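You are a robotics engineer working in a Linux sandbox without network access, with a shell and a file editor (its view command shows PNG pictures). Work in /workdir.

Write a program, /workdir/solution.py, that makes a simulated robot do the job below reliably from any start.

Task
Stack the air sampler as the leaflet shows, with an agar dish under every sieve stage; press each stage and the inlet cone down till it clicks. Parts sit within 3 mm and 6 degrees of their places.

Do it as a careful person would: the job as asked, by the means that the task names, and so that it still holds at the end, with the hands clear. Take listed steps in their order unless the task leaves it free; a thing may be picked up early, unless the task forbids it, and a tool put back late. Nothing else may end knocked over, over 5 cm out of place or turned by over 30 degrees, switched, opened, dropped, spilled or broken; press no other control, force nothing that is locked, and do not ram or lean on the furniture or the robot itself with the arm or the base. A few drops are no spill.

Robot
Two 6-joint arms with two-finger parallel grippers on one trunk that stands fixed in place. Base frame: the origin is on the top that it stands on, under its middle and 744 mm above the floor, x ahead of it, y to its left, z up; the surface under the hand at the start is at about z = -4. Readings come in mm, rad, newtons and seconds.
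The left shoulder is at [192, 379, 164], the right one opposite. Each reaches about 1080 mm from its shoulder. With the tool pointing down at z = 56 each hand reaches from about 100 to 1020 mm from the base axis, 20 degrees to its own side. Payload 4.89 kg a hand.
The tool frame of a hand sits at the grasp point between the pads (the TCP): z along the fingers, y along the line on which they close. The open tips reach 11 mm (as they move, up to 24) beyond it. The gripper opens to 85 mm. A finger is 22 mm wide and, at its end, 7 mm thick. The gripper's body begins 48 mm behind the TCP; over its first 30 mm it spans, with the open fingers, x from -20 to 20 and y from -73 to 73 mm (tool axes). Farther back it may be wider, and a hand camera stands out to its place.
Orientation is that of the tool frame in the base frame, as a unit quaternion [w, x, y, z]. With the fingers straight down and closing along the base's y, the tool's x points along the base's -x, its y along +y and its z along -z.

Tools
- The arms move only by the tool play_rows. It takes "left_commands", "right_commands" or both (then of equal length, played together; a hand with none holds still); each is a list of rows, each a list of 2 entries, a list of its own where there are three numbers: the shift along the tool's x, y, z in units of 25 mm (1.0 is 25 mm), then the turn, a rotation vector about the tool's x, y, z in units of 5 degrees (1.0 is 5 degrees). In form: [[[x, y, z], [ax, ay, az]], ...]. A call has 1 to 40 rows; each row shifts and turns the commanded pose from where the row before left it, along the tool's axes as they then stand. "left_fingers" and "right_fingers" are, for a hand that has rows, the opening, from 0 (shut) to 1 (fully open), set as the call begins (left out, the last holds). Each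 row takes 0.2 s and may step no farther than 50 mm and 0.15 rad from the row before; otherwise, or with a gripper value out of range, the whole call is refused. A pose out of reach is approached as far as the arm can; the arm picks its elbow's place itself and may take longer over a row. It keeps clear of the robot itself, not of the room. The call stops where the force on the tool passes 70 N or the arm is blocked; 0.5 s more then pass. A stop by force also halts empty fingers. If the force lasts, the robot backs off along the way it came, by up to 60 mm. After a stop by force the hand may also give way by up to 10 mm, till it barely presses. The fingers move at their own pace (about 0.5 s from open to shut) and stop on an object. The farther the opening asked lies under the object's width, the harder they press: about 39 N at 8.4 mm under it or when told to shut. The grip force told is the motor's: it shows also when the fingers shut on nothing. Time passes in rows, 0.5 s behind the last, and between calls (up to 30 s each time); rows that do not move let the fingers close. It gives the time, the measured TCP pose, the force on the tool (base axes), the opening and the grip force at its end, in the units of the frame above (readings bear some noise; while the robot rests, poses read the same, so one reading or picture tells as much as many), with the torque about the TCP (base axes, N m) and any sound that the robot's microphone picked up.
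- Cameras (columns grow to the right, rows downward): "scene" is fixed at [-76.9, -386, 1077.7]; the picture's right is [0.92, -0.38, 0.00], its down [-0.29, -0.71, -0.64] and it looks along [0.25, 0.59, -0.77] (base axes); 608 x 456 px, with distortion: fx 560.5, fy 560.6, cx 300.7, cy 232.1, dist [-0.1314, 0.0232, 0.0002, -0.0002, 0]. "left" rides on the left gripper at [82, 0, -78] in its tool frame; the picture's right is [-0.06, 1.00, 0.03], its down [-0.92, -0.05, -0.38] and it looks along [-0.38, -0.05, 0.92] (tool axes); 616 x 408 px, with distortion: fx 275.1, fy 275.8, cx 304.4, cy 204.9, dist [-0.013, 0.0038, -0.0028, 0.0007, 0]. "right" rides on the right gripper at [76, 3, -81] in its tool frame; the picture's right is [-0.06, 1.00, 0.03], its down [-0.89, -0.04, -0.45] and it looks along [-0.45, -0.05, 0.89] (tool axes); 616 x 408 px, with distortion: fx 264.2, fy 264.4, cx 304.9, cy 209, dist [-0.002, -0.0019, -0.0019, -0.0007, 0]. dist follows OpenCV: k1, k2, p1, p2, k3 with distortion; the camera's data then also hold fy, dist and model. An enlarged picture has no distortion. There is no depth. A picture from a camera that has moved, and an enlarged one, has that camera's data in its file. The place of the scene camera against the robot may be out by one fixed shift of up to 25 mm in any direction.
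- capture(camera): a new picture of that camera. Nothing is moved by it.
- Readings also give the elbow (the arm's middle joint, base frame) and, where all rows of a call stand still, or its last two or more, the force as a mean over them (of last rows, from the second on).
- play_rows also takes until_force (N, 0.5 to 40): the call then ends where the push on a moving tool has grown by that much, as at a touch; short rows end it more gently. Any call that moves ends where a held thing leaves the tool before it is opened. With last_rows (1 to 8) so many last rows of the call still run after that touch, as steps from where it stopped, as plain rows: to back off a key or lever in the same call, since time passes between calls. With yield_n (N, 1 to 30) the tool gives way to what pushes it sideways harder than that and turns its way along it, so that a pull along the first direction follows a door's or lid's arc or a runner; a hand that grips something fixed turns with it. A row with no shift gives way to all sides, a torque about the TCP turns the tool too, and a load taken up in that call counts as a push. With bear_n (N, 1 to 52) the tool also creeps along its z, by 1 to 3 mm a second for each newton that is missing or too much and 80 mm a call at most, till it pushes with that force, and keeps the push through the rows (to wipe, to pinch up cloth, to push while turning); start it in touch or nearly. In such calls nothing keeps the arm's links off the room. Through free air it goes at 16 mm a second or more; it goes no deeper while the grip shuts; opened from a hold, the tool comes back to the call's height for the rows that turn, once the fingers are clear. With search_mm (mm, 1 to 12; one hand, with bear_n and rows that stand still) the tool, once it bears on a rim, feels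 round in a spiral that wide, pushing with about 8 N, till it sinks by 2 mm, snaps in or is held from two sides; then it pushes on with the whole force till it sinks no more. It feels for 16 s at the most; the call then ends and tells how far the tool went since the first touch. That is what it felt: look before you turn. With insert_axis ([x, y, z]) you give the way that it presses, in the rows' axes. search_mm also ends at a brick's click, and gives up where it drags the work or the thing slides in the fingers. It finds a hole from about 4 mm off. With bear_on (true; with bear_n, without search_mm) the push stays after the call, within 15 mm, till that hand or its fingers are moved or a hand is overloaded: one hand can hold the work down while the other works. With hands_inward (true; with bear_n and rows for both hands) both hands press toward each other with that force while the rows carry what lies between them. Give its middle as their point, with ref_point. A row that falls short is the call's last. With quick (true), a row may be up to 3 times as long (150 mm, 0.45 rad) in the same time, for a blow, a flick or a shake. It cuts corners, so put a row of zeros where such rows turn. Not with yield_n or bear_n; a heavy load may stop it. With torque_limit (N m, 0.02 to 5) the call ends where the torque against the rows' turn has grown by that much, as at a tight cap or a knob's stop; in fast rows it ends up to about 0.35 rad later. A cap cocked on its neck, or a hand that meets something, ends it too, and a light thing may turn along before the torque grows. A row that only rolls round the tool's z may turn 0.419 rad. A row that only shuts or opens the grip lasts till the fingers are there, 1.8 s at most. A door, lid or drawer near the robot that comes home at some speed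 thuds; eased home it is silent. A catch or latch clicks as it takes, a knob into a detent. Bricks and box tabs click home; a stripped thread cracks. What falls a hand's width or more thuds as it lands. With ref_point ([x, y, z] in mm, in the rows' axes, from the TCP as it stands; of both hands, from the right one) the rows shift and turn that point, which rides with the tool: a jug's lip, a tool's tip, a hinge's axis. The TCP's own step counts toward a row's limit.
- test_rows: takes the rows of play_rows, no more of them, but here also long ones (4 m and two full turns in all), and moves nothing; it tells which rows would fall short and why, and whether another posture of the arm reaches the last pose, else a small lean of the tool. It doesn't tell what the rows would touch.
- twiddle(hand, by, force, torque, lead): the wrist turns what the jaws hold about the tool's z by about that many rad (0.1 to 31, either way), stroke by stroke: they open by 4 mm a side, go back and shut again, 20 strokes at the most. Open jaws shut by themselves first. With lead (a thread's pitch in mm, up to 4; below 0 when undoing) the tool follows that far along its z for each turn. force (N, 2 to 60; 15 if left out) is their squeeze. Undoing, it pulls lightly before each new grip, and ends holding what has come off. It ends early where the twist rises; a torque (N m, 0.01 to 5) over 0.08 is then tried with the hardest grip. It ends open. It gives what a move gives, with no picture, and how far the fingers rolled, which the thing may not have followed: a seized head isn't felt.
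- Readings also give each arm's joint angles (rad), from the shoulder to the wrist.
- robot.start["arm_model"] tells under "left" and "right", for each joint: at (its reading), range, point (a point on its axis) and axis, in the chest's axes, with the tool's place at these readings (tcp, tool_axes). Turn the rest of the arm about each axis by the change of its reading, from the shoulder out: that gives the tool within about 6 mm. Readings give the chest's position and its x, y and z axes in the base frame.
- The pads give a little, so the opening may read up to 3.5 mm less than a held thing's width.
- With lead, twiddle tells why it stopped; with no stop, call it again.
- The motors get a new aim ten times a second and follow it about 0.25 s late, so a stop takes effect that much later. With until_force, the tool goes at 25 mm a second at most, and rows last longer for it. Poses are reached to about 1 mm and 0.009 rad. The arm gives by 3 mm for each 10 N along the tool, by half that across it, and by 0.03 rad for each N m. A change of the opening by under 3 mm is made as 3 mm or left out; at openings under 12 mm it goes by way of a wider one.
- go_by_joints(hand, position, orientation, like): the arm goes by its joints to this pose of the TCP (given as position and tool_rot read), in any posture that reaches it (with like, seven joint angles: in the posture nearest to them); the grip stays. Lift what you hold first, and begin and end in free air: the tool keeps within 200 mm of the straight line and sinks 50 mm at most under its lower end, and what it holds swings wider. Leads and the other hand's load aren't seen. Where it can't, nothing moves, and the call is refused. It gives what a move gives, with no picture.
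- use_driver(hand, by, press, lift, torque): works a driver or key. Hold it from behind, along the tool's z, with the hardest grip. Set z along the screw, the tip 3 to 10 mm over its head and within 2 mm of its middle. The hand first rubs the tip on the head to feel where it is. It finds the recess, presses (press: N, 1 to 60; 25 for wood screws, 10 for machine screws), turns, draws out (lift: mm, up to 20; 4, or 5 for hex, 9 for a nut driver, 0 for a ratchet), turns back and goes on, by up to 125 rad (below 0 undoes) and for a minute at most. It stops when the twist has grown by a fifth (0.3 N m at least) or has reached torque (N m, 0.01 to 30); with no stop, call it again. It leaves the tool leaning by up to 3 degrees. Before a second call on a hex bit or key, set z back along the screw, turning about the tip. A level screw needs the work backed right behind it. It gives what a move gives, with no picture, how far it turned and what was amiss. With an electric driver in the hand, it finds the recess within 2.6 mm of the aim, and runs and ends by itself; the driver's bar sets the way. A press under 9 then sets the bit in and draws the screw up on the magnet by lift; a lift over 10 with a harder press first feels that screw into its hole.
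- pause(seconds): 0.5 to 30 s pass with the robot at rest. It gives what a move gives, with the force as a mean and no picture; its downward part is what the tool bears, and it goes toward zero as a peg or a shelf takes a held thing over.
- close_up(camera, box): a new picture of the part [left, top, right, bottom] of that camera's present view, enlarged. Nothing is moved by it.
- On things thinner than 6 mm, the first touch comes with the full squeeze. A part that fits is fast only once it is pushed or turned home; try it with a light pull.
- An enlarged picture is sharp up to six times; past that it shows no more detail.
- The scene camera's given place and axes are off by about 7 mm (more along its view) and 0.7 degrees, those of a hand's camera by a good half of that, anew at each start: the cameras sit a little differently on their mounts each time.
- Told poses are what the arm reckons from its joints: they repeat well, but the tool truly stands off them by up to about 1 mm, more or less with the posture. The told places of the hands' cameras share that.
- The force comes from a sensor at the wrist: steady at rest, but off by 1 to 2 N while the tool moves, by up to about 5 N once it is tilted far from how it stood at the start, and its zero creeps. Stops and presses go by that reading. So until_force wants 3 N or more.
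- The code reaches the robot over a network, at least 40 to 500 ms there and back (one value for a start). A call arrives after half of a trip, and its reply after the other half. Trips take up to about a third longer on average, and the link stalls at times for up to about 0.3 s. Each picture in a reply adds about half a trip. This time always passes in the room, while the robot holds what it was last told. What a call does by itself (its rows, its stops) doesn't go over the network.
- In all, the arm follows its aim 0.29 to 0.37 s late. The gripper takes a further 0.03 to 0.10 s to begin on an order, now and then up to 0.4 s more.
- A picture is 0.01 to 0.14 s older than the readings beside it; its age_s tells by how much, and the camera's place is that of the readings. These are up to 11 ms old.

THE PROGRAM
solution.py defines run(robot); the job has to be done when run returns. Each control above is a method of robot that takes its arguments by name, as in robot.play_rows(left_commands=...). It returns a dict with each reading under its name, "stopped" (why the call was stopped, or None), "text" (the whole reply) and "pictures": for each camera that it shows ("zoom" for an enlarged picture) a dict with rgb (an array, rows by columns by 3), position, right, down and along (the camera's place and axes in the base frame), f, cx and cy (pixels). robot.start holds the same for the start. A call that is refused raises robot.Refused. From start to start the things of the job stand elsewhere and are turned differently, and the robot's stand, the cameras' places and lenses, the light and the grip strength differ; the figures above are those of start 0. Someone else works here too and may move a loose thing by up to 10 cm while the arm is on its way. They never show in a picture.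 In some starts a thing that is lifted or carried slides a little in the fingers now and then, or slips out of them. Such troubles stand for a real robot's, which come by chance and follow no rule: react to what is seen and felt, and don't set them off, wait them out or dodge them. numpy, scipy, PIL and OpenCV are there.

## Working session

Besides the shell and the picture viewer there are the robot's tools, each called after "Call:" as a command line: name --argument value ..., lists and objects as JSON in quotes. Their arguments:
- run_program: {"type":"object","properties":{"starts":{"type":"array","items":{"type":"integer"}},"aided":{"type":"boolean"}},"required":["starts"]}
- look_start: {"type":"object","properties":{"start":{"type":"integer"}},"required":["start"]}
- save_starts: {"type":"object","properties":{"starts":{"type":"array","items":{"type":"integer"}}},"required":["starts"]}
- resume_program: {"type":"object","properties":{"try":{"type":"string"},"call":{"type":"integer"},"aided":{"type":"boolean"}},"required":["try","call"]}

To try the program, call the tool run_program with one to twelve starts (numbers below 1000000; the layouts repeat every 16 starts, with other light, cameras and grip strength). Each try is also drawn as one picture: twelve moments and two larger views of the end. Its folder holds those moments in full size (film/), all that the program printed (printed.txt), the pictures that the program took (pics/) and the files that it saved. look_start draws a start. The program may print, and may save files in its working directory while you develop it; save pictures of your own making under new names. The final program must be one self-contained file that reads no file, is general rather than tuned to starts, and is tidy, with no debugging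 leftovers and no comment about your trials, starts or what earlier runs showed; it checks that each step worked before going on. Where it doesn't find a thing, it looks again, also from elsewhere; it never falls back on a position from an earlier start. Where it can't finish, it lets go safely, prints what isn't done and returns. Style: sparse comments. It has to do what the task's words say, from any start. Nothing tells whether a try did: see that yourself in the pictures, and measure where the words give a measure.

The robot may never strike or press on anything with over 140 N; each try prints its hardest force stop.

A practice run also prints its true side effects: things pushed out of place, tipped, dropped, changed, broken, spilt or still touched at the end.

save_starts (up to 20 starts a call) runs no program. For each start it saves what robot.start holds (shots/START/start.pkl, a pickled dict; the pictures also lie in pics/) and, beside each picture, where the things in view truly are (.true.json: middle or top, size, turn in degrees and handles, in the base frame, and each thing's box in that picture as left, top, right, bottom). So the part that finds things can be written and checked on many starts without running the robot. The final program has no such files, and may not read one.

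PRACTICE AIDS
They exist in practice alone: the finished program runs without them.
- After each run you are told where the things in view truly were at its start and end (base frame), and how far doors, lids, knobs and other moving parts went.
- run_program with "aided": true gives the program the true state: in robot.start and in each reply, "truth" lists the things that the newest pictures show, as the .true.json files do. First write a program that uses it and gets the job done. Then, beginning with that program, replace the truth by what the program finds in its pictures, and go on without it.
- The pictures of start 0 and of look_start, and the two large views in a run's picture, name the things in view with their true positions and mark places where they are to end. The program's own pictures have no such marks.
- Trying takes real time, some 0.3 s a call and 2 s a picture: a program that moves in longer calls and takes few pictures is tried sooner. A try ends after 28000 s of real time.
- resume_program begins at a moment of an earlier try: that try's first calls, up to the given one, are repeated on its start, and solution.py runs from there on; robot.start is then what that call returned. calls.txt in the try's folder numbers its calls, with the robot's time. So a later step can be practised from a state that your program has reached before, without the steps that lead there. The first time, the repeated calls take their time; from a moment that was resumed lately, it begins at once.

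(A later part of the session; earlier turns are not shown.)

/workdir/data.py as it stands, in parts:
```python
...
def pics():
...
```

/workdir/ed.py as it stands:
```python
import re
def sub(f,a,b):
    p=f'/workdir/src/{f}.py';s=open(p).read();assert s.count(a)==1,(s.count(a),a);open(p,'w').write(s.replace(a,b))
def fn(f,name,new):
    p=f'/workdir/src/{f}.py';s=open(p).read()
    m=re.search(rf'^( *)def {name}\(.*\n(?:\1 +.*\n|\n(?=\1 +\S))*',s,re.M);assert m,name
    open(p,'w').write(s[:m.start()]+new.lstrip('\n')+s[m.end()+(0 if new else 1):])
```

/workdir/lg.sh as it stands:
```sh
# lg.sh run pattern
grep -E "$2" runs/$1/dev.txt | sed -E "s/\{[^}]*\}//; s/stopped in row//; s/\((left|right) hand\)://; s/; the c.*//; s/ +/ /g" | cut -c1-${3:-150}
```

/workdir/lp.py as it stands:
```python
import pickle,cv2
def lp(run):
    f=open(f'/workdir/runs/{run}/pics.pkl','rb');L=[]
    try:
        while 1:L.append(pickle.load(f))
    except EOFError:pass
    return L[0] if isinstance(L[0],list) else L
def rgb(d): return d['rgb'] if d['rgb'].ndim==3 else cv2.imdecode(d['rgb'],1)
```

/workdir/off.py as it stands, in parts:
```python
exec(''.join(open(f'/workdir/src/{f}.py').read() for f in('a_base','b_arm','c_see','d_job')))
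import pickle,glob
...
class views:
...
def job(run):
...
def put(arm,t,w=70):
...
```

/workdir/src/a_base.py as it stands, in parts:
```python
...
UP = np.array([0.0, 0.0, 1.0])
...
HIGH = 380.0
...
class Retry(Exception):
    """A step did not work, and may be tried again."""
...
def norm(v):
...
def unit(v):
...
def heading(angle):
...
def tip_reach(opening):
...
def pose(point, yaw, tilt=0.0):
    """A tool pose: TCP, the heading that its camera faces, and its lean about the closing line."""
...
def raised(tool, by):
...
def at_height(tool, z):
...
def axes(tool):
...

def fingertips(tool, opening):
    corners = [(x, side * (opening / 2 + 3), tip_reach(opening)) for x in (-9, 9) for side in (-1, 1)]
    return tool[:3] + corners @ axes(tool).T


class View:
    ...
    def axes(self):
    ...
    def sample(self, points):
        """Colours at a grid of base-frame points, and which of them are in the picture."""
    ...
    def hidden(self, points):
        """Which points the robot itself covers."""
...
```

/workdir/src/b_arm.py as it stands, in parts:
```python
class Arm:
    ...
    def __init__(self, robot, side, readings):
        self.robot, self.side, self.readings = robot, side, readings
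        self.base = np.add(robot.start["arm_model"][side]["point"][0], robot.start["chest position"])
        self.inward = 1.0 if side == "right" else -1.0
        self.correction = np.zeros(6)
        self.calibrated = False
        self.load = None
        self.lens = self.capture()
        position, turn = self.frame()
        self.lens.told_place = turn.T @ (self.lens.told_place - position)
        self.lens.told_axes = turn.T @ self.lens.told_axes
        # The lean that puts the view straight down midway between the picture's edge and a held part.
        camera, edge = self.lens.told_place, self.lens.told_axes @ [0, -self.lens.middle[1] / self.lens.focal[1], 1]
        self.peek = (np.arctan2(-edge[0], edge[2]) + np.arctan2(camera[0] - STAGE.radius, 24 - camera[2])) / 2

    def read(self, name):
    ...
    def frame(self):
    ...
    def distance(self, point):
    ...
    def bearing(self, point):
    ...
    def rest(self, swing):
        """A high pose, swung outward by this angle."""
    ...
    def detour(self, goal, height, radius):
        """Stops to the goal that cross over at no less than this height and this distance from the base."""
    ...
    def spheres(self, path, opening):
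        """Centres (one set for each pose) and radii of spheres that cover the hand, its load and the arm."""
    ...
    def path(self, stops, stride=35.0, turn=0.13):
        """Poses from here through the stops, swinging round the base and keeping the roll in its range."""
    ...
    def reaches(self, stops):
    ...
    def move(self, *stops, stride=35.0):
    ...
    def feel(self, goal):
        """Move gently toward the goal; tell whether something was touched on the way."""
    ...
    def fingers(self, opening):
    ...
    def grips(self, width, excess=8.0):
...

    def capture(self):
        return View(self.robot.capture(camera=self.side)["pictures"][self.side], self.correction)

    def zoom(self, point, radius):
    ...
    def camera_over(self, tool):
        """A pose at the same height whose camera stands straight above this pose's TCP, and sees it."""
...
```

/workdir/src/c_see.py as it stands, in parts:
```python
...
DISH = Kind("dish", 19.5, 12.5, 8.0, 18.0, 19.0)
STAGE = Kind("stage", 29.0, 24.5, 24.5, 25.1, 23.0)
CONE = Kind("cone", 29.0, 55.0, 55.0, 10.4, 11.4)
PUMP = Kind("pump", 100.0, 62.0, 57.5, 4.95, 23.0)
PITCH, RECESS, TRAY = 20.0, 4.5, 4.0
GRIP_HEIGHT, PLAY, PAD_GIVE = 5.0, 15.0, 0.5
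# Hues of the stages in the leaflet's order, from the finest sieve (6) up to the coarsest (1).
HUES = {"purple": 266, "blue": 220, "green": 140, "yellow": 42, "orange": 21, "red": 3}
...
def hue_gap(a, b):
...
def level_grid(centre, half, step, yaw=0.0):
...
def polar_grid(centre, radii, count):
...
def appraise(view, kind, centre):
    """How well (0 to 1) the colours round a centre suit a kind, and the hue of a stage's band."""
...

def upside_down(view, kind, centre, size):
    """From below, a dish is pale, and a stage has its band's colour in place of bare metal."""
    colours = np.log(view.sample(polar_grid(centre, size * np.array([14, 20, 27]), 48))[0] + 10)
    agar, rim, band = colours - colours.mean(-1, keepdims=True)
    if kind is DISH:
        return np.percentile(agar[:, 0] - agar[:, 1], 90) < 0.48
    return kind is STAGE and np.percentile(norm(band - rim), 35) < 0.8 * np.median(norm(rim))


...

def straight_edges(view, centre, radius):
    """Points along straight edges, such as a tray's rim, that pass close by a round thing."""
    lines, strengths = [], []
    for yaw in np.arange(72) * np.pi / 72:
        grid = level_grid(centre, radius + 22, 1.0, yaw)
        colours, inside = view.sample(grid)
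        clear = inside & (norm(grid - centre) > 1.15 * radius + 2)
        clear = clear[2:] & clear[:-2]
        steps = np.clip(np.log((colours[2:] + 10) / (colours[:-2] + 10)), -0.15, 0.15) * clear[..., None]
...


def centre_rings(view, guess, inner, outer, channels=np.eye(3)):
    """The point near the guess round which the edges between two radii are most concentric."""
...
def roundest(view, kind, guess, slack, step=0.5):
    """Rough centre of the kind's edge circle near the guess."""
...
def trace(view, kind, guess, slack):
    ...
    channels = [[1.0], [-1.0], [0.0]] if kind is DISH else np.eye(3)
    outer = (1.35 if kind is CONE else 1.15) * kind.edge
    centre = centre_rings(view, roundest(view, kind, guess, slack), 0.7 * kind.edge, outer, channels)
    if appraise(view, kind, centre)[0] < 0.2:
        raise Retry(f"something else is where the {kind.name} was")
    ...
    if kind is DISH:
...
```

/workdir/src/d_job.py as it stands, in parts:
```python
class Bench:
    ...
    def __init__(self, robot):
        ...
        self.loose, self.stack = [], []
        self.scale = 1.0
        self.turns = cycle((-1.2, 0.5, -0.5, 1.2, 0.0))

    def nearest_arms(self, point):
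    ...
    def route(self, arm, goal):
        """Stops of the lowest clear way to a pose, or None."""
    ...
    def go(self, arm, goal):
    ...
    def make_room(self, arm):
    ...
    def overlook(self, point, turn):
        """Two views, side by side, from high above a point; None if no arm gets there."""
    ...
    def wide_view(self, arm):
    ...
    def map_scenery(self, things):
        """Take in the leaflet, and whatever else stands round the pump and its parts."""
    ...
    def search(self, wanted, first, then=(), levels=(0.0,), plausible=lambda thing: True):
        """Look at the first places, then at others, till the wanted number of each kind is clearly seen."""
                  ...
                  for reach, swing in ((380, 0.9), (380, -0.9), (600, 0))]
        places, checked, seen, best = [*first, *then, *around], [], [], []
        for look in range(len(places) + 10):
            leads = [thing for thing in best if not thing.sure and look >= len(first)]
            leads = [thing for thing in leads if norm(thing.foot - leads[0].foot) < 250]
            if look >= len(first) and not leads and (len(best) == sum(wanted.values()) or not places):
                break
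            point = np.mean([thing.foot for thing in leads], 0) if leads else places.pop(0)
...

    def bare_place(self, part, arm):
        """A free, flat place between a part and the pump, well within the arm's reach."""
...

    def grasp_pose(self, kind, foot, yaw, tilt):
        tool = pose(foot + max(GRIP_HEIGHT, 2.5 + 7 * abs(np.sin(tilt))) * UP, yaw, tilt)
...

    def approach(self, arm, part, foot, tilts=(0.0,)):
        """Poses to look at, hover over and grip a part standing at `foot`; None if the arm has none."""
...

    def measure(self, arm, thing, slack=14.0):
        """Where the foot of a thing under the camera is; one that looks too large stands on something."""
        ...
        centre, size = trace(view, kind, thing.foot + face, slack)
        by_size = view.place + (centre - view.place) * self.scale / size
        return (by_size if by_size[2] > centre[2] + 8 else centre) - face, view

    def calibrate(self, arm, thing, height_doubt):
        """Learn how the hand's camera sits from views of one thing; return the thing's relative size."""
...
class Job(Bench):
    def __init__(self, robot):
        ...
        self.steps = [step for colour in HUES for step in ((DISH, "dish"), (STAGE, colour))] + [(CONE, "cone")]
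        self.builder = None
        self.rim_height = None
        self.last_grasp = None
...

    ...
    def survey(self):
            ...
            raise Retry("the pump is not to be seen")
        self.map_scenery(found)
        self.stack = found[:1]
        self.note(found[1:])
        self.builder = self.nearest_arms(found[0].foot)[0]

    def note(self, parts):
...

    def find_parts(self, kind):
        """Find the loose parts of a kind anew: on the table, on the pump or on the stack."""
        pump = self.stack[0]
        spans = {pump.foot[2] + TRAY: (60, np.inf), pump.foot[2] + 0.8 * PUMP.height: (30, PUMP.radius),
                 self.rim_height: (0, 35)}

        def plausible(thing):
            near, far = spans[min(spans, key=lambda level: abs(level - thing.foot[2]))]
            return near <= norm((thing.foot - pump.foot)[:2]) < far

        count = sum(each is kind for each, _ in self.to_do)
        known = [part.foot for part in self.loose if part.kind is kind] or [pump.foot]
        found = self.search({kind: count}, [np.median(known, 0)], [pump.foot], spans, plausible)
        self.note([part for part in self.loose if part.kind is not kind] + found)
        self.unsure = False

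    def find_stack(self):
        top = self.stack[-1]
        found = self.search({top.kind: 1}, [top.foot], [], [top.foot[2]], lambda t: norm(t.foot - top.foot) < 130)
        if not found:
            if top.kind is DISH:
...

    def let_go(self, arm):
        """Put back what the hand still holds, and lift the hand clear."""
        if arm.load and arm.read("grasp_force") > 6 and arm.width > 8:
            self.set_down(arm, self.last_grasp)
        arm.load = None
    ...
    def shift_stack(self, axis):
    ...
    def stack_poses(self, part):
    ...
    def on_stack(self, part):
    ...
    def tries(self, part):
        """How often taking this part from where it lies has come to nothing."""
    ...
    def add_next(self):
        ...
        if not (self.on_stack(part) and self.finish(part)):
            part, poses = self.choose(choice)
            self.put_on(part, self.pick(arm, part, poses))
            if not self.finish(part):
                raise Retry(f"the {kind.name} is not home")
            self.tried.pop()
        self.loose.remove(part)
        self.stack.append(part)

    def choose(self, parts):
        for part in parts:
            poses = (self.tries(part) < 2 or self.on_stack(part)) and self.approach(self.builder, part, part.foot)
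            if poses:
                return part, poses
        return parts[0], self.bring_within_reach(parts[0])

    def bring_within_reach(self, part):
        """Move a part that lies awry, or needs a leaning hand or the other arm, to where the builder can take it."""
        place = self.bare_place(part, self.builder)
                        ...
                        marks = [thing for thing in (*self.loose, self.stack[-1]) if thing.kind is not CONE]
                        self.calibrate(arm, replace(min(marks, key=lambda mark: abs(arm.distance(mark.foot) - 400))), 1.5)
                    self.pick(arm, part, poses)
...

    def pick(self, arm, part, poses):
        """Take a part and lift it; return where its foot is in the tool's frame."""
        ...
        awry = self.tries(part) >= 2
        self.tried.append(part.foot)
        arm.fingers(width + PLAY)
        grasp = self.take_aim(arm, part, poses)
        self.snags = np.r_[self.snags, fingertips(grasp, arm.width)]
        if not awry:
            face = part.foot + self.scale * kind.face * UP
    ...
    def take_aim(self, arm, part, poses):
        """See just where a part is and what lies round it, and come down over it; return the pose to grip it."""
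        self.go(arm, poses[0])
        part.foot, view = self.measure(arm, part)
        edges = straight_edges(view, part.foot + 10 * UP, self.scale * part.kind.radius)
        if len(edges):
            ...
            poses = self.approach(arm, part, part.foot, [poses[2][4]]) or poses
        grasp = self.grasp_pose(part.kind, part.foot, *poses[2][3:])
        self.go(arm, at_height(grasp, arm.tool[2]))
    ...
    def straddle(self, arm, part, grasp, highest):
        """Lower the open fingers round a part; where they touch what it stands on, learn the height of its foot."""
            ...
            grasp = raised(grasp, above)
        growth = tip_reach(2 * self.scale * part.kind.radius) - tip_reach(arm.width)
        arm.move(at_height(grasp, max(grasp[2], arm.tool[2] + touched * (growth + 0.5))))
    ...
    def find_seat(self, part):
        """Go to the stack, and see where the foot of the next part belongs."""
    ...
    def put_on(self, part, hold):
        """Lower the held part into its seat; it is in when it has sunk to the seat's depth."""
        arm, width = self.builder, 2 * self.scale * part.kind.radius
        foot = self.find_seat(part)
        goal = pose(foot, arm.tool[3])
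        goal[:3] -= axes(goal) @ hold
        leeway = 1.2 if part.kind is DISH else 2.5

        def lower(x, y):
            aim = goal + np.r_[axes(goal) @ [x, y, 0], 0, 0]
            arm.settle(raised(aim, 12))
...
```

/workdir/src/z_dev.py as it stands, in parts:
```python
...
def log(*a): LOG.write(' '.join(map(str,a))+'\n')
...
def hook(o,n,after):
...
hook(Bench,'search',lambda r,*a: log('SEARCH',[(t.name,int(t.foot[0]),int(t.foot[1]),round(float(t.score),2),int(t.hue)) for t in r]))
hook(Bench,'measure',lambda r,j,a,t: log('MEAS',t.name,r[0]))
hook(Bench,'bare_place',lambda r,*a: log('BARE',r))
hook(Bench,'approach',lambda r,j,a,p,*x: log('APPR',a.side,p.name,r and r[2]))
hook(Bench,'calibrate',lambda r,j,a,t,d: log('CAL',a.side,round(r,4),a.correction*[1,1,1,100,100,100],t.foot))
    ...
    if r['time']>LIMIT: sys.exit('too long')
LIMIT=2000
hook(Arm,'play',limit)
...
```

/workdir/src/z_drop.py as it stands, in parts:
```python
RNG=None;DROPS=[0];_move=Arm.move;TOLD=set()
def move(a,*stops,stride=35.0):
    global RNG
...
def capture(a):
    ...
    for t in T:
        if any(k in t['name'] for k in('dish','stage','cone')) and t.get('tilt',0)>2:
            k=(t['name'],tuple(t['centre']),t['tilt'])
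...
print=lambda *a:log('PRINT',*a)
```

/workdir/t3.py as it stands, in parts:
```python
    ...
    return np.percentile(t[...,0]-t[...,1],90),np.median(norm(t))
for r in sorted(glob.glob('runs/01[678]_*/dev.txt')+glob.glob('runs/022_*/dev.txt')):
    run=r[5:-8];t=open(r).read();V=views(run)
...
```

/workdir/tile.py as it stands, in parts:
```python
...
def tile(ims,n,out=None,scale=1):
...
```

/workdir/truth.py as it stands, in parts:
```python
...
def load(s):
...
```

```bash
cd /workdir && python3 - <<'E'
from ed import *
fn('c_see','upside_down','''
def upside_down(view, kind, centre):
    """From below, a dish is pale, and a stage has its band's colour in place of bare metal."""
    ring = np.log(view.sample(polar_grid(centre, [0.78 * kind.edge], 48))[0][0] + 10)
    if kind is DISH:
        return np.percentile(ring[:, 0] - ring[:, 1], 90) < 0.48
    return kind is STAGE and np.median(norm(ring - ring.mean(1, keepdims=True))) > 0.23
''')
sub('c_see','''    outer = (1.35 if kind is CONE else 1.15) * kind.edge
    centre = centre_rings(view, roundest(view, kind, guess, slack), 0.7 * kind.edge, outer, channels)
''','''    inner, outer = kind.edge * np.array((0.85, 1.35) if kind is CONE else (0.7, 1.15))
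    centre = centre_rings(view, roundest(view, kind, guess, slack), inner, outer, channels)
''')
sub('c_see',"GRIP_HEIGHT, PLAY, PAD_GIVE = 5.0, 15.0, 0.5","GRIP_HEIGHT, PLAY, PAD_GIVE, LIFT = 5.0, 15.0, 0.5, 42.0")

sub('d_job','''        places, checked, seen, best = [*first, *then, *around], [], [], []
        for look in range(len(places) + 10):
''','''        places, checked, seen, best = [*first, *then, *around], [], [], []
        for look in range(len(places) + 10):
            pumps = [thing.foot for thing in self.stack + best if thing.kind is PUMP and thing.sure]
            if pumps and look >= len(first):
                places = [place for place in places if norm((place - pumps[0])[:2]) < 520]
''')
fn('d_job','approach','''
    def approach(self, arm, part, foot, tilts=(0.0,), swing=0.0):
        """Poses to look at, hover over and grip a part standing at `foot`; None if the arm has none.

        With `swing`, there is also room to change the hand's lean by that much.
        """
        obstacles, options = self.obstacles(part), []
        opening = self.width(part) + PLAY
        snags = cKDTree(self.snags[norm(self.snags - foot) < 80, :2])
        for tilt, yaw in product(tilts, np.arange(24) * np.pi / 12):
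            grasp = self.grasp_pose(part, foot, yaw, tilt)
            hover = raised(grasp, part.kind.height + 25)
            stops = [arm.camera_over(hover), hover, grasp, self.grasp_pose(part, foot, yaw, tilt + swing)]
            sweep = np.concatenate([np.linspace(a, b, 7) for a, b in zip(stops, stops[1:])])
            gaps = self.gaps(arm, sweep, obstacles, opening).min(0)
            roll = abs(arm.roll(sweep)).max()
            if roll < 2.8 and gaps.min() > -3:
                tight = np.r_[20 - gaps, 14 - snags.query(fingertips(grasp, opening)[:, :2])[0]]
                options.append((norm(np.maximum(0, tight)) + 3 * roll + 20 * abs(tilt), stops))
        for _, (look, hover, *lowest) in sorted(options, key=lambda option: option[0]):
            nearer = lowest - np.r_[5 * heading(arm.bearing(hover)) + 5 * UP, 0, 0]
            if any(arm.reaches([*way, hover, *nearer]) for way in ([look], arm.detour(look, 250, 340))):
                return look, hover, lowest[0]
        return None
''')
fn('d_job','grasp_pose','''
    def width(self, part):
        return 2 * self.scale * part.kind.radius

    def grasp_pose(self, part, foot, yaw, tilt):
        tool = pose(foot + max(GRIP_HEIGHT, 2.5 + 7 * abs(np.sin(tilt))) * UP, yaw, tilt)
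        return shifted(tool, [8 * np.sin(tilt), 0, -tip_reach(self.width(part))])
''')
sub('a_base','''def fingertips(''','''def shifted(tool, by):
    """The pose moved along its own axes."""
    return tool + np.r_[axes(tool) @ by, 0, 0]


def fingertips(''')
sub('d_job','''        by_size = view.place''','''        thing.hue, thing.upturned = appraise(view, kind, centre)[1], upside_down(view, kind, centre)
        by_size = view.place''')
sub('d_job','''        return (by_size if by_size[2] > centre[2] + 8 else centre) - face, view''','''        return (by_size if by_size[2] > centre[2] + 8 and not thing.upturned else centre) - face, view''')
sub('d_job','''        self.builder = None
''','''        self.hues = dict(HUES)
        self.builder = None
''')
sub('d_job','''        self.map_scenery(found)
        self.stack = found[:1]
        self.note(found[1:])
''','''        stages = self.name_stages(found, 45)
        if len(stages) < len(HUES) or any(hue_gap(stage.hue, HUES[stage.name]) > 30 for stage in stages):
            raise Retry("not all stages are to be seen")
        self.hues = {stage.name: stage.hue for stage in stages}
        self.map_scenery(found)
        self.stack, self.loose = found[:1], found[1:]
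''')
fn('d_job','note','''
    def name_stages(self, things, doubt):
        """Share out the colours still to be stacked; a stage that matches none gets one that is left over."""
        stages = [thing for thing in things if thing.kind is STAGE]
        colours = [name for kind, name in self.to_do if kind is STAGE]
        gaps = hue_gap([stage.hue for stage in stages], [self.hues[name] for name in colours])
        for i, j in zip(*linear_sum_assignment(np.minimum(gaps, doubt) ** 2 + np.arange(len(colours)))):
            stages[i].name = colours[j]
        return stages
''')
fn('d_job','find_parts','''
    def find_parts(self, kind):
        """Find the loose parts of a kind anew: on the table, on the pump or on the stack."""
        pump = self.stack[0]
        others = [part for part in self.loose if part.kind is not kind]
        spans = {pump.foot[2] + TRAY: (60, np.inf), pump.foot[2] + 0.8 * PUMP.height: (30, PUMP.radius),
                 self.rim_height: (0, 35)}

        def plausible(thing):
            near, far = spans[min(spans, key=lambda level: abs(level - thing.foot[2]))]
            taken = any(norm(thing.foot - other.foot) < 22 for other in others)
            return near <= norm((thing.foot - pump.foot)[:2]) < far and not taken

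        count = sum(each is kind for each, _ in self.to_do)
        known = [part.foot for part in self.loose if part.kind is kind] or [pump.foot]
        found = self.search({kind: count}, [np.median(known, 0)], [pump.foot], spans, plausible)
        self.name_stages(found, 13)
        self.loose, self.unsure = others + found, False
''')
sub('d_job','''            part, poses = self.choose(choice)
            self.put_on(part, self.pick(arm, part, poses))
''','''            part, poses = self.choose(choice)
            grasp = self.take_aim(arm, part, poses)
            if part.upturned:
                self.turn_over(part)
                raise Retry(f"a {kind.name} lay upside down")
            if kind is STAGE and hue_gap(part.hue, self.hues[name]) > hue_gap(part.hue, [*self.hues.values()]).min() + 7:
                raise Retry(f"this stage is not the {name} one")
            self.put_on(part, self.pick(arm, part, grasp))
''')
sub('d_job',"self.pick(arm, part, poses)\n                    self.set_down","self.pick(arm, part, self.take_aim(arm, part, poses))\n                    self.set_down")
sub('d_job','''    def pick(self, arm, part, poses):''','''    def turn_over(self, part, lean=0.95):
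        """Right a part in two quarter turns about the fingers' closing line; in between it stands on its edge."""
        arm, width = self.builder, self.width(part)
        self.bring_within_reach(part)
        poses = self.approach(arm, part, part.foot, [lean], -np.pi / 2)
        if not poses:
            raise Retry(f"there is no room to turn the {part.kind.name} over")
        hold = self.pick(arm, part, self.take_aim(arm, part, poses))
        middle = hold + self.scale * part.kind.height / 2 * UP @ axes(arm.tool)

        def quarter_turn():
            self.go(arm, pose(arm.tool[:3], arm.tool[3], lean - np.pi / 2))
            arm.feel(at_height(arm.tool, part.foot[2] + 12))
            arm.fingers(width + 7)
            arm.load = None

        quarter_turn()
        on_edge = pose(shifted(arm.tool, middle)[:3], arm.tool[3], lean)
        arm.move(shifted(on_edge, [0, 0, 8 - tip_reach(width)]))
        self.grip(arm, part)
        arm.move(raised(arm.tool, 18), stride=12)
        quarter_turn()
        arm.fingers(width + PLAY)
        self.tried.pop()

    def pick(self, arm, part, poses):''')
fn('d_job','pick','''
    def pick(self, arm, part, grasp):
        """Take a part and lift it; return where its foot is in the tool's frame."""
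        kind, awry = part.kind, self.tries(part) > 2
        self.snags = np.r_[self.snags, fingertips(grasp, arm.width)]
        if not awry and not part.upturned:
            face = part.foot + self.scale * kind.face * UP
            roundest(arm.zoom(face, 40), kind, face, 6)
        self.straddle(arm, part, grasp, 0.55 * min(kind.height, STAGE.height) + 5 * awry)
        grasp = self.grip(arm, part, 8.0 if awry else 1.8)
        arm.move(raised(grasp, LIFT), stride=12)
        self.snags = self.snags[norm(self.snags - part.foot) > 80]
        return (part.foot - grasp[:3]) @ axes(grasp) * [1, 0, 1]

    def grip(self, arm, part, excess=8.0):
        """Close the fingers on a part and try it with a light pull; return the pose in which they closed."""
        width = self.width(part)
        arm.fingers(width - (5 if part.kind is DISH else 9))
        grasp = arm.tool
        if not arm.grips(width, excess):
            arm.fingers(width + PLAY)
            raise Retry(f"the {part.kind.name} is not gripped squarely")
        if arm.feel(raised(grasp, 8)):
            if self.on_stack(part) and arm.grips(width):
                self.shift_stack(part.foot)
            arm.fingers(width + PLAY)
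            raise Retry(f"the {part.kind.name} does not come up freely")
        if not self.on_stack(part):
            self.last_grasp = grasp
        arm.load = part
        return grasp
''')
sub('d_job','''        self.go(arm, poses[0])
        part.foot, view = self.measure(arm, part)
''','''        self.tried.append(part.foot)
        arm.fingers(self.width(part) + PLAY)
        self.go(arm, poses[0])
        part.foot, view = self.measure(arm, part)
''')
sub('d_job',"self.grasp_pose(part.kind, part.foot, *poses[2][3:])","self.grasp_pose(part, part.foot, *poses[2][3:])")
sub('d_job',"tip_reach(2 * self.scale * part.kind.radius) - tip","tip_reach(self.width(part)) - tip")
fn('d_job','set_down','''
    def carry(self, arm, goal):
        """Take the held part to a pose, keeping it low over the bench as far as that way is clear."""
        low = arm.path([at_height(goal, arm.tool[2])], 10, 0.1)
        clear = np.append(self.gaps(arm, low, self.obstacles()).min(1) > 8, False).argmin()
        if clear > 6 and arm.reaches([low[clear - 4]]):
            arm.move(low[clear - 4])
        self.go(arm, goal)

    def set_down(self, arm, grasp):
        part = arm.load
        self.go(arm, raised(grasp, LIFT))
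        arm.feel(raised(grasp, -4))
        arm.fingers(self.width(part) + PLAY)
        arm.load = None
        arm.move(raised(arm.tool, part.kind.height + 25), stride=15)
''')
sub('d_job','''        top = self.stack[-1]
        self.go(self.builder, self.stack_poses(part)[0])
''','''        top = self.stack[-1]
        self.carry(self.builder, self.stack_poses(part)[0])
''')
sub('d_job','''        arm, width = self.builder, 2 * self.scale * part.kind.radius
        foot = self.find_seat(part)
        goal = pose(foot, arm.tool[3])
        goal[:3] -= axes(goal) @ hold
''','''        arm, width = self.builder, self.width(part)
        foot = self.find_seat(part)
        goal = shifted(pose(foot, arm.tool[3]), -hold)
''')
sub('d_job',"aim = goal + np.r_[axes(goal) @ [x, y, 0], 0, 0]","aim = shifted(goal, [x, y, 0])")
E
grep -n "2 \* self.scale" src/d_job.py; cat > t7.py <<'E'
exec(open('off.py').read())
for run in sorted(r[5:] for r in glob.glob('runs/01[678]_*')):
    try:j=job(run)
    except Exception as e:print(run,e);continue
    a=j.builder;a.reaches=lambda s:True;put(a,a.rest(0.));V=views(run);pump=j.stack[0].foot
    for side in(DISH,STAGE):
        p=[t for t in j.loose if t.kind is side];p=min(p,key=lambda t:norm(t.foot-pump))
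        mid=(p.foot+pump)/2
        i=min((i for i in range(min(len(V),24)) if V.L[i][0][:4]=='wide'),key=lambda i:norm((V.L[i][1]['told_place']-mid)[:2]))
        j.overlook=lambda *x:[V[i]]
        try:pl=j.bare_place(p,a)
        except Retry:print(run,'none');continue
        n=[0];a.reaches=lambda s:n.__setitem__(0,n[0]+1)
        j.approach(a,p,pl,[.95],-np.pi/2);print(run[9:],side.name[0],n[0]//2,int(a.distance(pl)),end=' | ')
E
python3 t7.py
```

```text
152:        return 2 * self.scale * part.kind.radius
577:        return 2 * self.scale * thing.kind.rim - 7
0 d 2 285 | 0 s 0 396 | 12 d 0 298 | 12 s 0 610 | 14 d 0 540 | 14 s 0 435 | 15 d 0 475 | 15 s 0 573 | 6 d 0 375 | 6 s 0 338 | 9 d 4 343 | 9 s 0 649 | 1 d 1 449 | 017_start1 none
10 d 0 375 | 10 s 0 445 | 11 d 1 292 | 11 s 0 397 | 13 d 9 422 | 13 s 0 427 | 3 d 2 365 | 3 s 0 400 | 4 d 0 400 | 4 s 0 414 | 5 d 3 319 | 5 s 0 428 | 8 d 0 373 | 8 s 0 394 | 101 d 1 317 | 101 s 0 425 | 102 d 0 384 | 102 s 0 330 | 105 d 2 345 | 105 s 0 482 | 106 d 0 420 | 106 s 0 454 | 108 d 0 298 | 108 s 0 604 | 110 d 0 585 | 110 s 0 448 | 111 d 0 434 | 111 s 0 566 | 114 d 0 304 | 114 s 0 511 | 14 d 0 565 | 14 s 0 432 | 6 d 0 380 | 6 s 0 339 | 
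```

```bash
cd /workdir && python3 - <<'E'
from ed import *
fn('d_job','grasp_pose','''
    def grasp_pose(self, part, foot, yaw, tilt):
        tips = foot + max(GRIP_HEIGHT, 2.5 + 11 * abs(np.sin(tilt))) * UP - 9 * np.sin(tilt) * heading(yaw)
        return shifted(pose(tips, yaw, tilt), [0, 0, -tip_reach(self.width(part))])
''')
fn('d_job','bare_place','''
    def bare_place(self, part, suitable):
        """A free, flat and suitable place near a part and the pump, well within the builder's reach."""
        middle = (part.foot + self.stack[0].foot) / 2
        middle[2] = self.stack[0].foot[2]
        grid = level_grid(middle, 300, 2.0)
        bare = np.zeros(grid.shape[:2], bool)
        apart = cKDTree(self.obstacles(part).data[:, :2]).query(grid[..., :2])[0]
        reach = self.builder.distance(grid)
        untried = (reach > 285) & (reach < 800) & (apart < 170)
        for turn in (0.0, next(self.turns)):
            for view in self.overlook(middle, turn) or ():
                colours, inside = view.sample(grid)
                smooth = ndimage.gaussian_gradient_magnitude(np.log(colours[..., 0] + 10), 1) < 0.025
                tint = unit(colours + 10)
                round_pump = inside & (abs(norm(grid - self.stack[0].foot) - 1.2 * PUMP.radius) < 15)
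                table = norm(tint - np.median(tint[round_pump], 0)) < 0.05
                bare |= inside & smooth & table & ~view.hidden(grid)
            room = 2.0 * ndimage.distance_transform_edt(np.pad(bare, 1))[1:-1, 1:-1]
            spare = np.minimum(room - 4, apart - 22) - part.kind.radius
            cost = norm(grid - middle) - 12 * np.minimum(spare, 12)
            cost -= 2 * sum(np.minimum(arm.distance(grid), 300) for arm in self.arms)
            while (free := untried & (spare >= 0)).any():
                place = grid[free][cost[free].argmin()]
                if suitable(place):
                    return place
                untried &= norm(grid - place) > 40
        raise Retry("there is no free place")
''')
sub('d_job',"        self.builder = None\n","")
sub('d_job',"        self.scale = 1.0\n","        self.builder = None\n        self.scale = 1.0\n")
fn('d_job','choose','''
    def choose(self, parts):
        """One of the parts, and the builder's poses for it. One that it cannot take from above is moved first."""
        for part in parts:
            poses = (self.tries(part) < 2 or self.on_stack(part)) and self.approach(self.builder, part, part.foot)
            if poses:
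                return part, poses
        return parts[0], self.relocate(parts[0])
''')
fn('d_job','bring_within_reach','''
    def relocate(self, part, **manner):
        """Move a part, by either arm, to where the builder can take it in this manner; return its poses there."""
        place = self.bare_place(part, lambda place: self.approach(self.builder, part, place, **manner))
        for arm in self.nearest_arms(part.foot):
            self.make_room(arm)
            for tilts in ((0.0,), (0.3, -0.3), (0.55, -0.5), (0.8,)):
                poses = self.approach(arm, part, part.foot, tilts)
                there = poses and self.approach(arm, part, place, [poses[2][4]])
                if there:
                    if not arm.calibrated:
                        marks = [thing for thing in (*self.loose, self.stack[-1]) if thing.kind is not CONE]
                        mark = min(marks, key=lambda mark: (mark is part, abs(arm.distance(mark.foot) - 400)))
                        self.calibrate(arm, replace(mark), 1.5)
                    self.pick(arm, part, self.take_aim(arm, part, poses))
                    self.set_down(arm, there[2])
                    self.tried.pop()
                    part.foot = place
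                    self.make_room(self.builder)
                    poses = self.approach(self.builder, part, place, **manner)
                    if poses:
                        return poses
        raise Retry(f"the {part.name} is out of reach")
''')
sub('d_job',"key=lambda mark: (mark is part, abs(arm.distance(mark.foot) - 400)))","key=lambda mark: abs(arm.distance(mark.foot) - 400))")
sub('d_job','''        self.bring_within_reach(part)
        poses = self.approach(arm, part, part.foot, [lean], -np.pi / 2)
        if not poses:
            raise Retry(f"there is no room to turn the {part.kind.name} over")
''','''        poses = self.relocate(part, tilts=[lean], swing=-np.pi / 2)
''')
sub('d_job','lean=0.95','lean=1.1')
sub('d_job',"        self.go(arm, raised(grasp, LIFT))","        self.carry(arm, raised(grasp, LIFT))")
E
cat > t7.py <<'E'
s=open('off.py').read().replace("exec(''.join(open(f'/workdir/src/{f}.py').read()","exec(''.join(open(f'/workdir/src/{f}.py').read().replace('            cost -= 2 *','            global LOC;LOC=dict(locals());cost -= 2 *')");exec(s)
ims=[]
for run in sorted(r[5:] for r in glob.glob('runs/01[78]_*')):
    j=job(run)
    a=j.builder;a.reaches=lambda s:True;put(a,a.rest(0.));V=views(run);pump=j.stack[0].foot
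    for side in(DISH,STAGE):
        p=[t for t in j.loose if t.kind is side];p=min(p,key=lambda t:norm(t.foot-pump))
        mid=(p.foot+pump)/2
        I=sorted((i for i in range(min(len(V),24)) if V.L[i][0][:4]=='wide'),key=lambda i:norm((V.L[i][1]['told_place']-mid)[:2]))[:2]
        j.overlook=lambda *x:[V[i] for i in I];n=[]
        try:pl=j.bare_place(p,lambda q:n.append(1) or j.approach(a,p,q,[1.1],-np.pi/2))
        except Retry:pl=None
        print(run[9:],side.name[0],len(n),'NONE' if pl is None else int(a.distance(pl)),end=' | ')
        if side is STAGE:
            im=(LOC['colours'][...,::-1]*1.3).clip(0,255).astype(np.uint8).copy();im[...,1][LOC['bare']]+=50
            if pl is not None:cv2.circle(im,tuple(((pl-mid)[:2]/2+150).astype(int).tolist()),15,(0,0,255),2)
            ims.append(im)
tile(ims,6,'v/a.png',.7)
E
python3 t7.py
```

```text
1 d 1 285 | 1 s 3 591 | 10 d 6 471 | 10 s 7 NONE | 11 d 2 345 | 11 s 4 538 | 13 d 2 504 | 13 s 2 609 | 3 d 1 312 | 3 s 2 530 | 4 d 3 422 | 4 s 2 489 | 5 d 1 318 | 5 s 4 612 | 8 d 3 429 | 8 s 6 438 | 101 d 3 288 | 101 s 4 620 | 102 d 3 412 | 102 s 3 385 | 105 d 5 305 | 105 s 5 410 | 106 d 7 476 | 106 s 6 489 | 108 d 7 454 | 108 s 4 635 | 110 d 8 693 | 110 s 2 303 | 111 d 2 453 | 111 s 2 472 | 114 d 7 512 | 114 s 2 523 | 14 d 6 647 | 14 s 4 356 | 6 d 3 416 | 6 s 3 386 | 
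```

View /workdir/v/a.png

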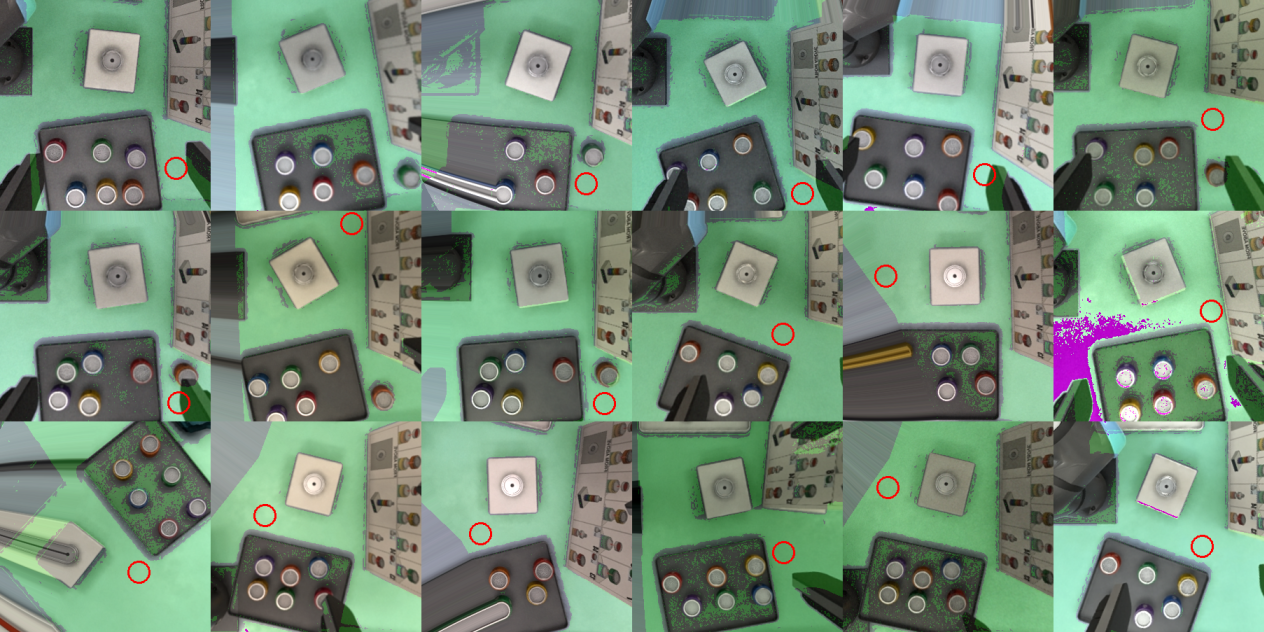

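```bash
cd /workdir && python3 - <<'E'
from ed import *
sub('c_see','''def straight_edges(''','''def bare_table(view, grid, samples):
    """Where a level grid is plain, and of one piece and colour with most of the sample points."""
    colours, inside = view.sample(grid)
    tint = unit(colours + 10)
    plain = inside & ~view.hidden(grid)
    plain &= ndimage.gaussian_gradient_magnitude(np.log(colours[..., 0] + 10), 1) < 0.025
    if (plain & samples).any():
        plain &= norm(tint - np.median(tint[plain & samples], 0)) < 0.05
    return ndimage.binary_propagation(plain & samples, mask=plain)


def straight_edges(''')
sub('d_job','''                colours, inside = view.sample(grid)
                smooth = ndimage.gaussian_gradient_magnitude(np.log(colours[..., 0] + 10), 1) < 0.025
                tint = unit(colours + 10)
                round_pump = inside & (abs(norm(grid - self.stack[0].foot) - 1.2 * PUMP.radius) < 15)
                table = norm(tint - np.median(tint[round_pump], 0)) < 0.05
                bare |= inside & smooth & table & ~view.hidden(grid)
''','''                bare |= bare_table(view, grid, abs(norm(grid - pump) - 1.2 * PUMP.radius) < 15)
''')
sub('d_job','''        middle = (part.foot + self.stack[0].foot) / 2
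        middle[2] = self.stack[0].foot[2]
''','''        pump = self.stack[0].foot
        middle = np.r_[(part.foot + pump)[:2] / 2, pump[2]]
''')
sub('z_dev',"lambda r,j,a,p,*x: log('APPR'","lambda r,j,a,p,*x,**k: log('APPR'")
sub('z_dev',"log('MEAS',t.name,r[0])","log('MEAS',t.name,r[0],'UPTURNED'*bool(t.upturned))")
s=open('src/z_drop.py').read();i=s.index('def capture')
tr='TOLD=set()\n'+s[i:].replace("and t.get('tilt',0)>2:","and t.get('tilt',0)>2 or 'sampler leaflet' in t['name']:")
open('src/z_dev.py','a').write(tr)
open('src/z_drop.py','w').write(s[:i].replace(';TOLD=set()','').replace('<.33','<.2').replace('<.1)','<.06)'))
open('src/z_flip.py','w').write('''
def flip(r,j):
    a=j.builder
    for name in('dish','purple'):
        p=min((p for p in j.loose if p.name==name),key=lambda p:abs(a.distance(p.foot)-400))
        try: j.make_room(a);j.turn_over(p);log('FLIPPED',name)
        except Retry as e: log('FLIPFAIL',e)
        j.unsure=True
        for arm in j.arms:j.let_go(arm)
hook(Job,'prepare',flip)
''')
sub('z_dev','LIMIT=2000','LIMIT=3000')
E
cat > mk.sh <<'E'
cd /workdir; cat src/a_base.py src/b_arm.py src/c_see.py src/d_job.py > solution.py
for x in "$@"; do cat src/z_$x.py >> solution.py; done
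python3 -c "import solution" && wc -l solution.py; rm -f dev.txt pics.pkl
E
cat > st.py <<'E'
import sys,re,glob
for r in sorted(glob.glob(f'/workdir/runs/{sys.argv[1]}*/dev.txt')):
  out=[]
  for l in open(r):
    if l.startswith('DROP'): p=l.replace('[',' ').split();x=f'DROP {p[1]} z{float(p[6]):.0f}'
    elif l.startswith('TRUE'): x=re.sub(r'sieve stage|small agar|sampler|\.0|TRUE|,','',l).strip().replace('  ',' ')
    elif l.startswith(('PRINT','FLIP')) and 'test drop' not in l: x=re.sub(r'PRINT |Trouble: |stopped in row.*hand\): |; the com.*|the ','',l).strip()[:44]
    else: continue
    if out and out[-1][0]==x: out[-1][1]+=1
    else: out.append([x,1])
  print('==',r.split('start')[1][:-8],' | '.join(x+(f' x{n}' if n>1 else '') for x,n in out))
E
sh mk.sh dev flip
```

```text
1225 solution.py
```

Call:
run_program --starts '[12]' --aided true

```text
start 12: the program ran to its end; ended at 1690 s after 1689 calls; force stops 0; side effects: none; picture: runs/023_start12/film.png
truly, at the start (base frame, mm): small agar dish middle [427.0, -216.0, 2.0], turned 118.0 degrees; small agar dish middle [346.0, -157.0, 2.0], turned -105.0 degrees; small agar dish middle [361.0, -252.0, 2.0], turned -170.0 degrees; small agar dish middle [292.0, -212.0, 2.0], turned -131.0 degrees; small agar dish middle [298.0, -328.0, 2.0], turned -101.0 degrees; small agar dish middle [245.0, -272.0, 2.0], turned 17.0 degrees; purple sieve stage middle [857.0, -624.0, 8.0], turned 130.0 degrees; blue sieve stage middle [695.0, -651.0, 8.0], turned -133.0 degrees; green sieve stage middle [787.0, -713.0, 8.0], turned 95.0 degrees; yellow sieve stage middle [651.0, -731.0, 8.0], turned 43.0 degrees; orange sieve stage middle [727.0, -799.0, 8.0], turned 73.0 degrees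; red sieve stage middle [778.0, -566.0, 8.0], turned -149.0 degrees; inlet cone middle [245.0, -348.0, 22.0], turned 113.0 degrees; sampler leaflet middle [286.0, -630.0, 115.0], turned 132.0 degrees; agar tray middle [312.0, -256.0, 0.0], turned 139.0 degrees
truly, at the end (base frame, mm): purple sieve stage middle [511.0, -497.0, 58.0], turned 49.0 degrees; blue sieve stage middle [511.0, -497.0, 76.0], turned -132.0 degrees; green sieve stage middle [511.0, -497.0, 95.0], turned 95.0 degrees; yellow sieve stage middle [511.0, -497.0, 113.0], turned 69.0 degrees; orange sieve stage middle [511.0, -497.0, 132.0], turned 89.0 degrees; red sieve stage middle [511.0, -497.0, 150.0], turned 137.0 degrees; inlet cone middle [315.0, -478.0, 14.0], turned 117.0 degrees; air sampler pump middle [511.0, -497.0, 22.0], turned 128.0 degrees
```

```bash
cd /workdir && python3 st.py 023; sh lg.sh 023_start12 "quarter|grip<turn|move<turn|BARE" 120 | head -14
```

```text
== 12 leaflet (286 -630 115) 0 | FLIPPED dish | FLIPPED purple | stage is not where it was. | stage is not gripped squarely. | a stage lay upside down. | a dish lay upside down. | held thing left tool x2 | inlet cone (315 -478 14) 114 | no cone is to be seen. x6 | leaflet (285 -634 115) 0 | no cone is to be seen. x5 | Stopped, as a step keeps failing. Not stacke
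BARE [ 481.93 -326.19 -7.62]
 139 r move<go<quarter_turn 13 [ 493.5 -327. 56.4 0. -0.47] F [-0.4 -2.5 0.2] w 36.0 18.7 
 143 r feel<quarter_turn<turn_over 27 [ 493.1 -327.1 23. 0. -0.47] F [ 0.2 -2.2 0.6] w 36.0 18.9 20 touch
 145 r fingers<quarter_turn<turn_over 2 [ 493.1 -327.1 23. 0. -0.47] F [ 0. -2.5 0.5] w 43.2 0.1 
 148 r move<turn_over<flip 13 [ 522.4 -326.8 17.8 0.01 1.1 ] F [0.7 1.5 1. ] w 43.2 0.1 
 150 r fingers<grip<turn_over 2 [ 522.3 -326.9 17.6 0.01 1.1 ] F [0.7 1.4 1.4] w 35.2 18.6 
 151 r feel<grip<turn_over 5 [ 522.3 -326.7 25.3 0.01 1.1 ] F [1.1 1.2 0.4] w 35.2 19.2 
 152 r move<turn_over<flip 2 [ 522.2 -326.5 43. 0.01 1.1 ] F [1. 1.3 0.7] w 35.2 18.7 
 156 r move<go<quarter_turn 13 [ 522.2 -326.9 43. -0. -0.47] F [-0.5 -2.7 -0.4] w 35.2 18.9 
 160 r feel<quarter_turn<turn_over 20 [ 521.8 -326.7 18. 0. -0.47] F [ 0.2 -2.9 0.9] w 35.2 18.1 15 touch
 161 r fingers<quarter_turn<turn_over 2 [ 521.8 -326.7 18. 0. -0.47] F [ 0.1 -2.7 0.5] w 43.6 0.0 
BARE [ 693.5 -443.2 -7.62]
 225 r move<go<quarter_turn 13 [ 701. -450.3 61.8 -0.78 -0.47] F [-0.8 -2.1 -0.7] w 53.6 45.8 
 230 r feel<quarter_turn<turn_over 29 [ 701.6 -450.5 29.2 -0.78 -0.47] F [-1.1 -1.4 -0.2] w 53.6 45.8 19 touch
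```

```bash
cd /workdir && sh lg.sh 023_start12 "APPR.*cone|MEAS cone|(pick|carry|set_down).*left the tool|BARE" 130 | tail -14; python3 - <<'E'
exec(open('off.py').read())
ims=[]
V=views('023_start12');p=np.array((315,-478,14.));c=[]
for i in range(len(V)*2//3,len(V)):
    if V.L[i][0].startswith('wide'):
        d=V.L[i][1];c.append((round(norm((d['told_place']-p)[:2]),-1),i))
for dist,i in sorted(dict(c).items())[:3]:
    v=V[i];print(dist,i);ims.append((1.3*v.sample(level_grid(p,60,.4))[0][:,:,::-1]).clip(0,255).astype(np.uint8).copy())
i=[i for i in range(len(V)) if V.L[i][0].startswith('pick')][-1];ims.append(cv2.resize(V[i].rgb[:,:,::-1].astype(np.uint8),(301,301)))
tile(ims,4,'v/a.png',1)
E
```

```text
BARE [ 374.13 -448.64 -7.62]
BARE [ 375.14 -444.66 -7.62]
APPR right cone None
APPR right cone None
APPR right cone [ 476.16 -345.98 17.69 5.24 0. ]
BARE [ 476.16 -345.98 -7.62]
APPR right cone None
APPR right cone [ 256.5 -352.3 21.54 6.02 0.3 ]
APPR right cone [ 477.83 -348.88 17.54 5.24 0.3 ]
MEAS cone [ 244.18 -347.85 -3.62] 
APPR right cone [ 476.16 -345.98 17.69 5.24 0. ]
MEAS cone [ 475.19 -346.96 -7.62] 
APPR right cone [ 511.53 -496.62 186.68 5.76 0. ]
 1234 r move<go<carry 14 [ 478.2 -351.5 133.1 -1.04 0.01] F [0.2 0.5 0.5] w 42.0 0.0 5 the held thing left the tool
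170.0 266
200.0 262
210.0 250
```

View /workdir/v/a.png

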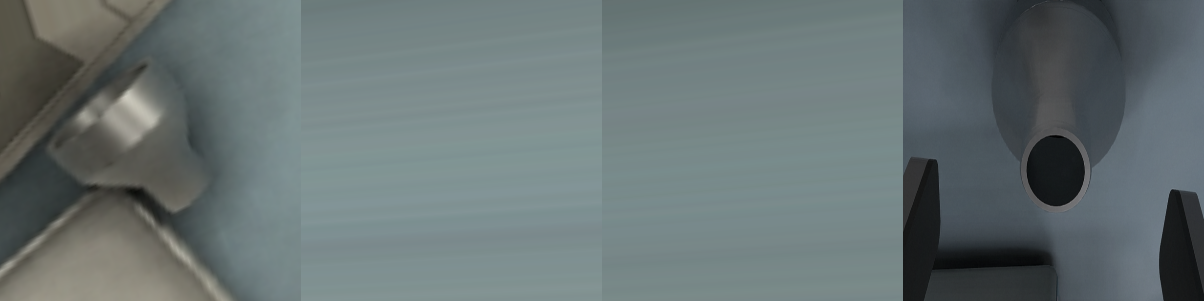

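```bash
cd /workdir && for r in 023_start12 022_start12; do grep -B22 "TRUE sampler leaflet (285" runs/$r/dev.txt | grep -E "^  [0-9]" | sed -E 's/ +/ /g' | cut -c1-110 | tail -4; done; cat > t8.py <<'E'
exec(open('off.py').read())
import json
j=job('023_start12');a=j.builder
t=[t for f in glob.glob('shots/12/pics/*.true.json') for t in json.load(open(f))['things'] if 'leaflet' in t['name']][0];print(t)
L=[l for l in open('runs/023_start12/dev.txt')];k=[i for i,l in enumerate(L) if 'leaflet (285' in l][0]
P=[np.array(l.split('[')[1].split(']')[0].split(),float) for l in L[k-22:k] if re.match(r'  \d+ r',l)][-2:]
put(a,P[0]);path=a.path([P[1]],10,.1);g=j.gaps(a,path,j.obstacles());c,r=a.spheres(path,70)
i=np.unravel_index(g.argmin(),g.shape);print(g.min(),i,g.shape,c[i],r[i[1]],g[:,-13:].min(0))
B=j.scenery[:45*28].reshape(45,28,3);print(B[[0,0,-1,-1],[0,-1,0,-1]])
E
python3 t8.py; ls runs/023_start12/film
```

```text
 1493 r move<try_go<overlook 2 [ 518.9 -424.2 379.9 1.03 0.19] F [-0.4 0. 0.3] w 44.8 0.1 
 1498 r move<try_go<overlook 12 [356. -86.6 379.7 0.91 0.18] F [-0.7 0.3 0.2] w 44.8 0.1 
 1499 r move<try_go<overlook 2 [314.6 -52.5 379.6 0.9 0.19] F [-0.5 -0.1 0.6] w 44.8 0.2 
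 1507 r move<try_go<overlook 27 [ 238.3 -761.3 378.7 -2.11 0.19] F [ 0.5 -0.9 0.8] w 44.8 0.0 
{'name': 'sampler leaflet', 'centre': [286.0, -630.0, 115.0], 'size': [388.0, 178.0, 245.0], 'yaw': 132.0, 'tilt': 0, 'foot_top_z': [-7.0, 238.0], 'box': [142, 87, 279, 261]}
13.855409075247366 (92, 53) (93, 56) [ 163.38 -414.56  164.1 ] 62.0 [503.47 451.8  400.12 348.45 296.78 245.11 193.44 141.77  35.15  35.15  13.86  19.22  47.38]
[[ 475.05 -739.61   24.11]
 [ 379.22 -827.45  245.58]
 [ 200.2  -439.75   24.11]
 [ 104.37 -527.58  245.58]]
00_0s.png
01_49s.png
02_97s.png
03_160s.png
04_255s.png
05_394s.png
06_610s.png
07_758s.png
08_938s.png
09_1152s.png
10_1423s.png
11_1690s.png
```

```bash
cd /workdir && python3 - <<'E'
from ed import *
fn('d_job','try_go','''
    def try_go(self, arm, goal, margin=10.0):
        stops = self.gaps(arm, [goal], self.obstacles()).min() > margin and self.route(arm, goal)
        if stops:
            arm.move(*stops)
        return bool(stops)
''')
fn('d_job','overlook','''
    def overlook(self, point, turn):
        """Two views, side by side, from high above a point; None if no arm gets there."""
        for arm in self.nearest_arms(point):
            self.make_room(arm)
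            for swing, twist in product((0, 0.35, -0.35, 0.7), (turn, 0, -turn) if turn else (0,)):
                bearing = arm.bearing(point) + arm.inward * swing
                post = arm.base + np.clip(arm.distance(point), 290, 650) * heading(bearing)
                middle = arm.camera_over(at_height(pose(post, bearing + arm.inward * twist, 0.15), HIGH))
                pair = [self.wide_view(arm) for y in (-28, 28) if self.try_go(arm, shifted(middle, [0, y, 0]), 25)]
                if len(pair) == 2:
                    return pair
        return None
''')
E
sh mk.sh dev drop; python3 -c "
exec(open('off.py').read());print(axes(pose([0,0,0],.3,.15))[:,1],heading(.3+np.pi/2));j=job('018_start102');print(j.builder.base)"
```

```text
1225 solution.py
[-0.3   0.96 -0.  ] [-0.3   0.96  0.  ]
[ 60.  420.1 163.9]
```

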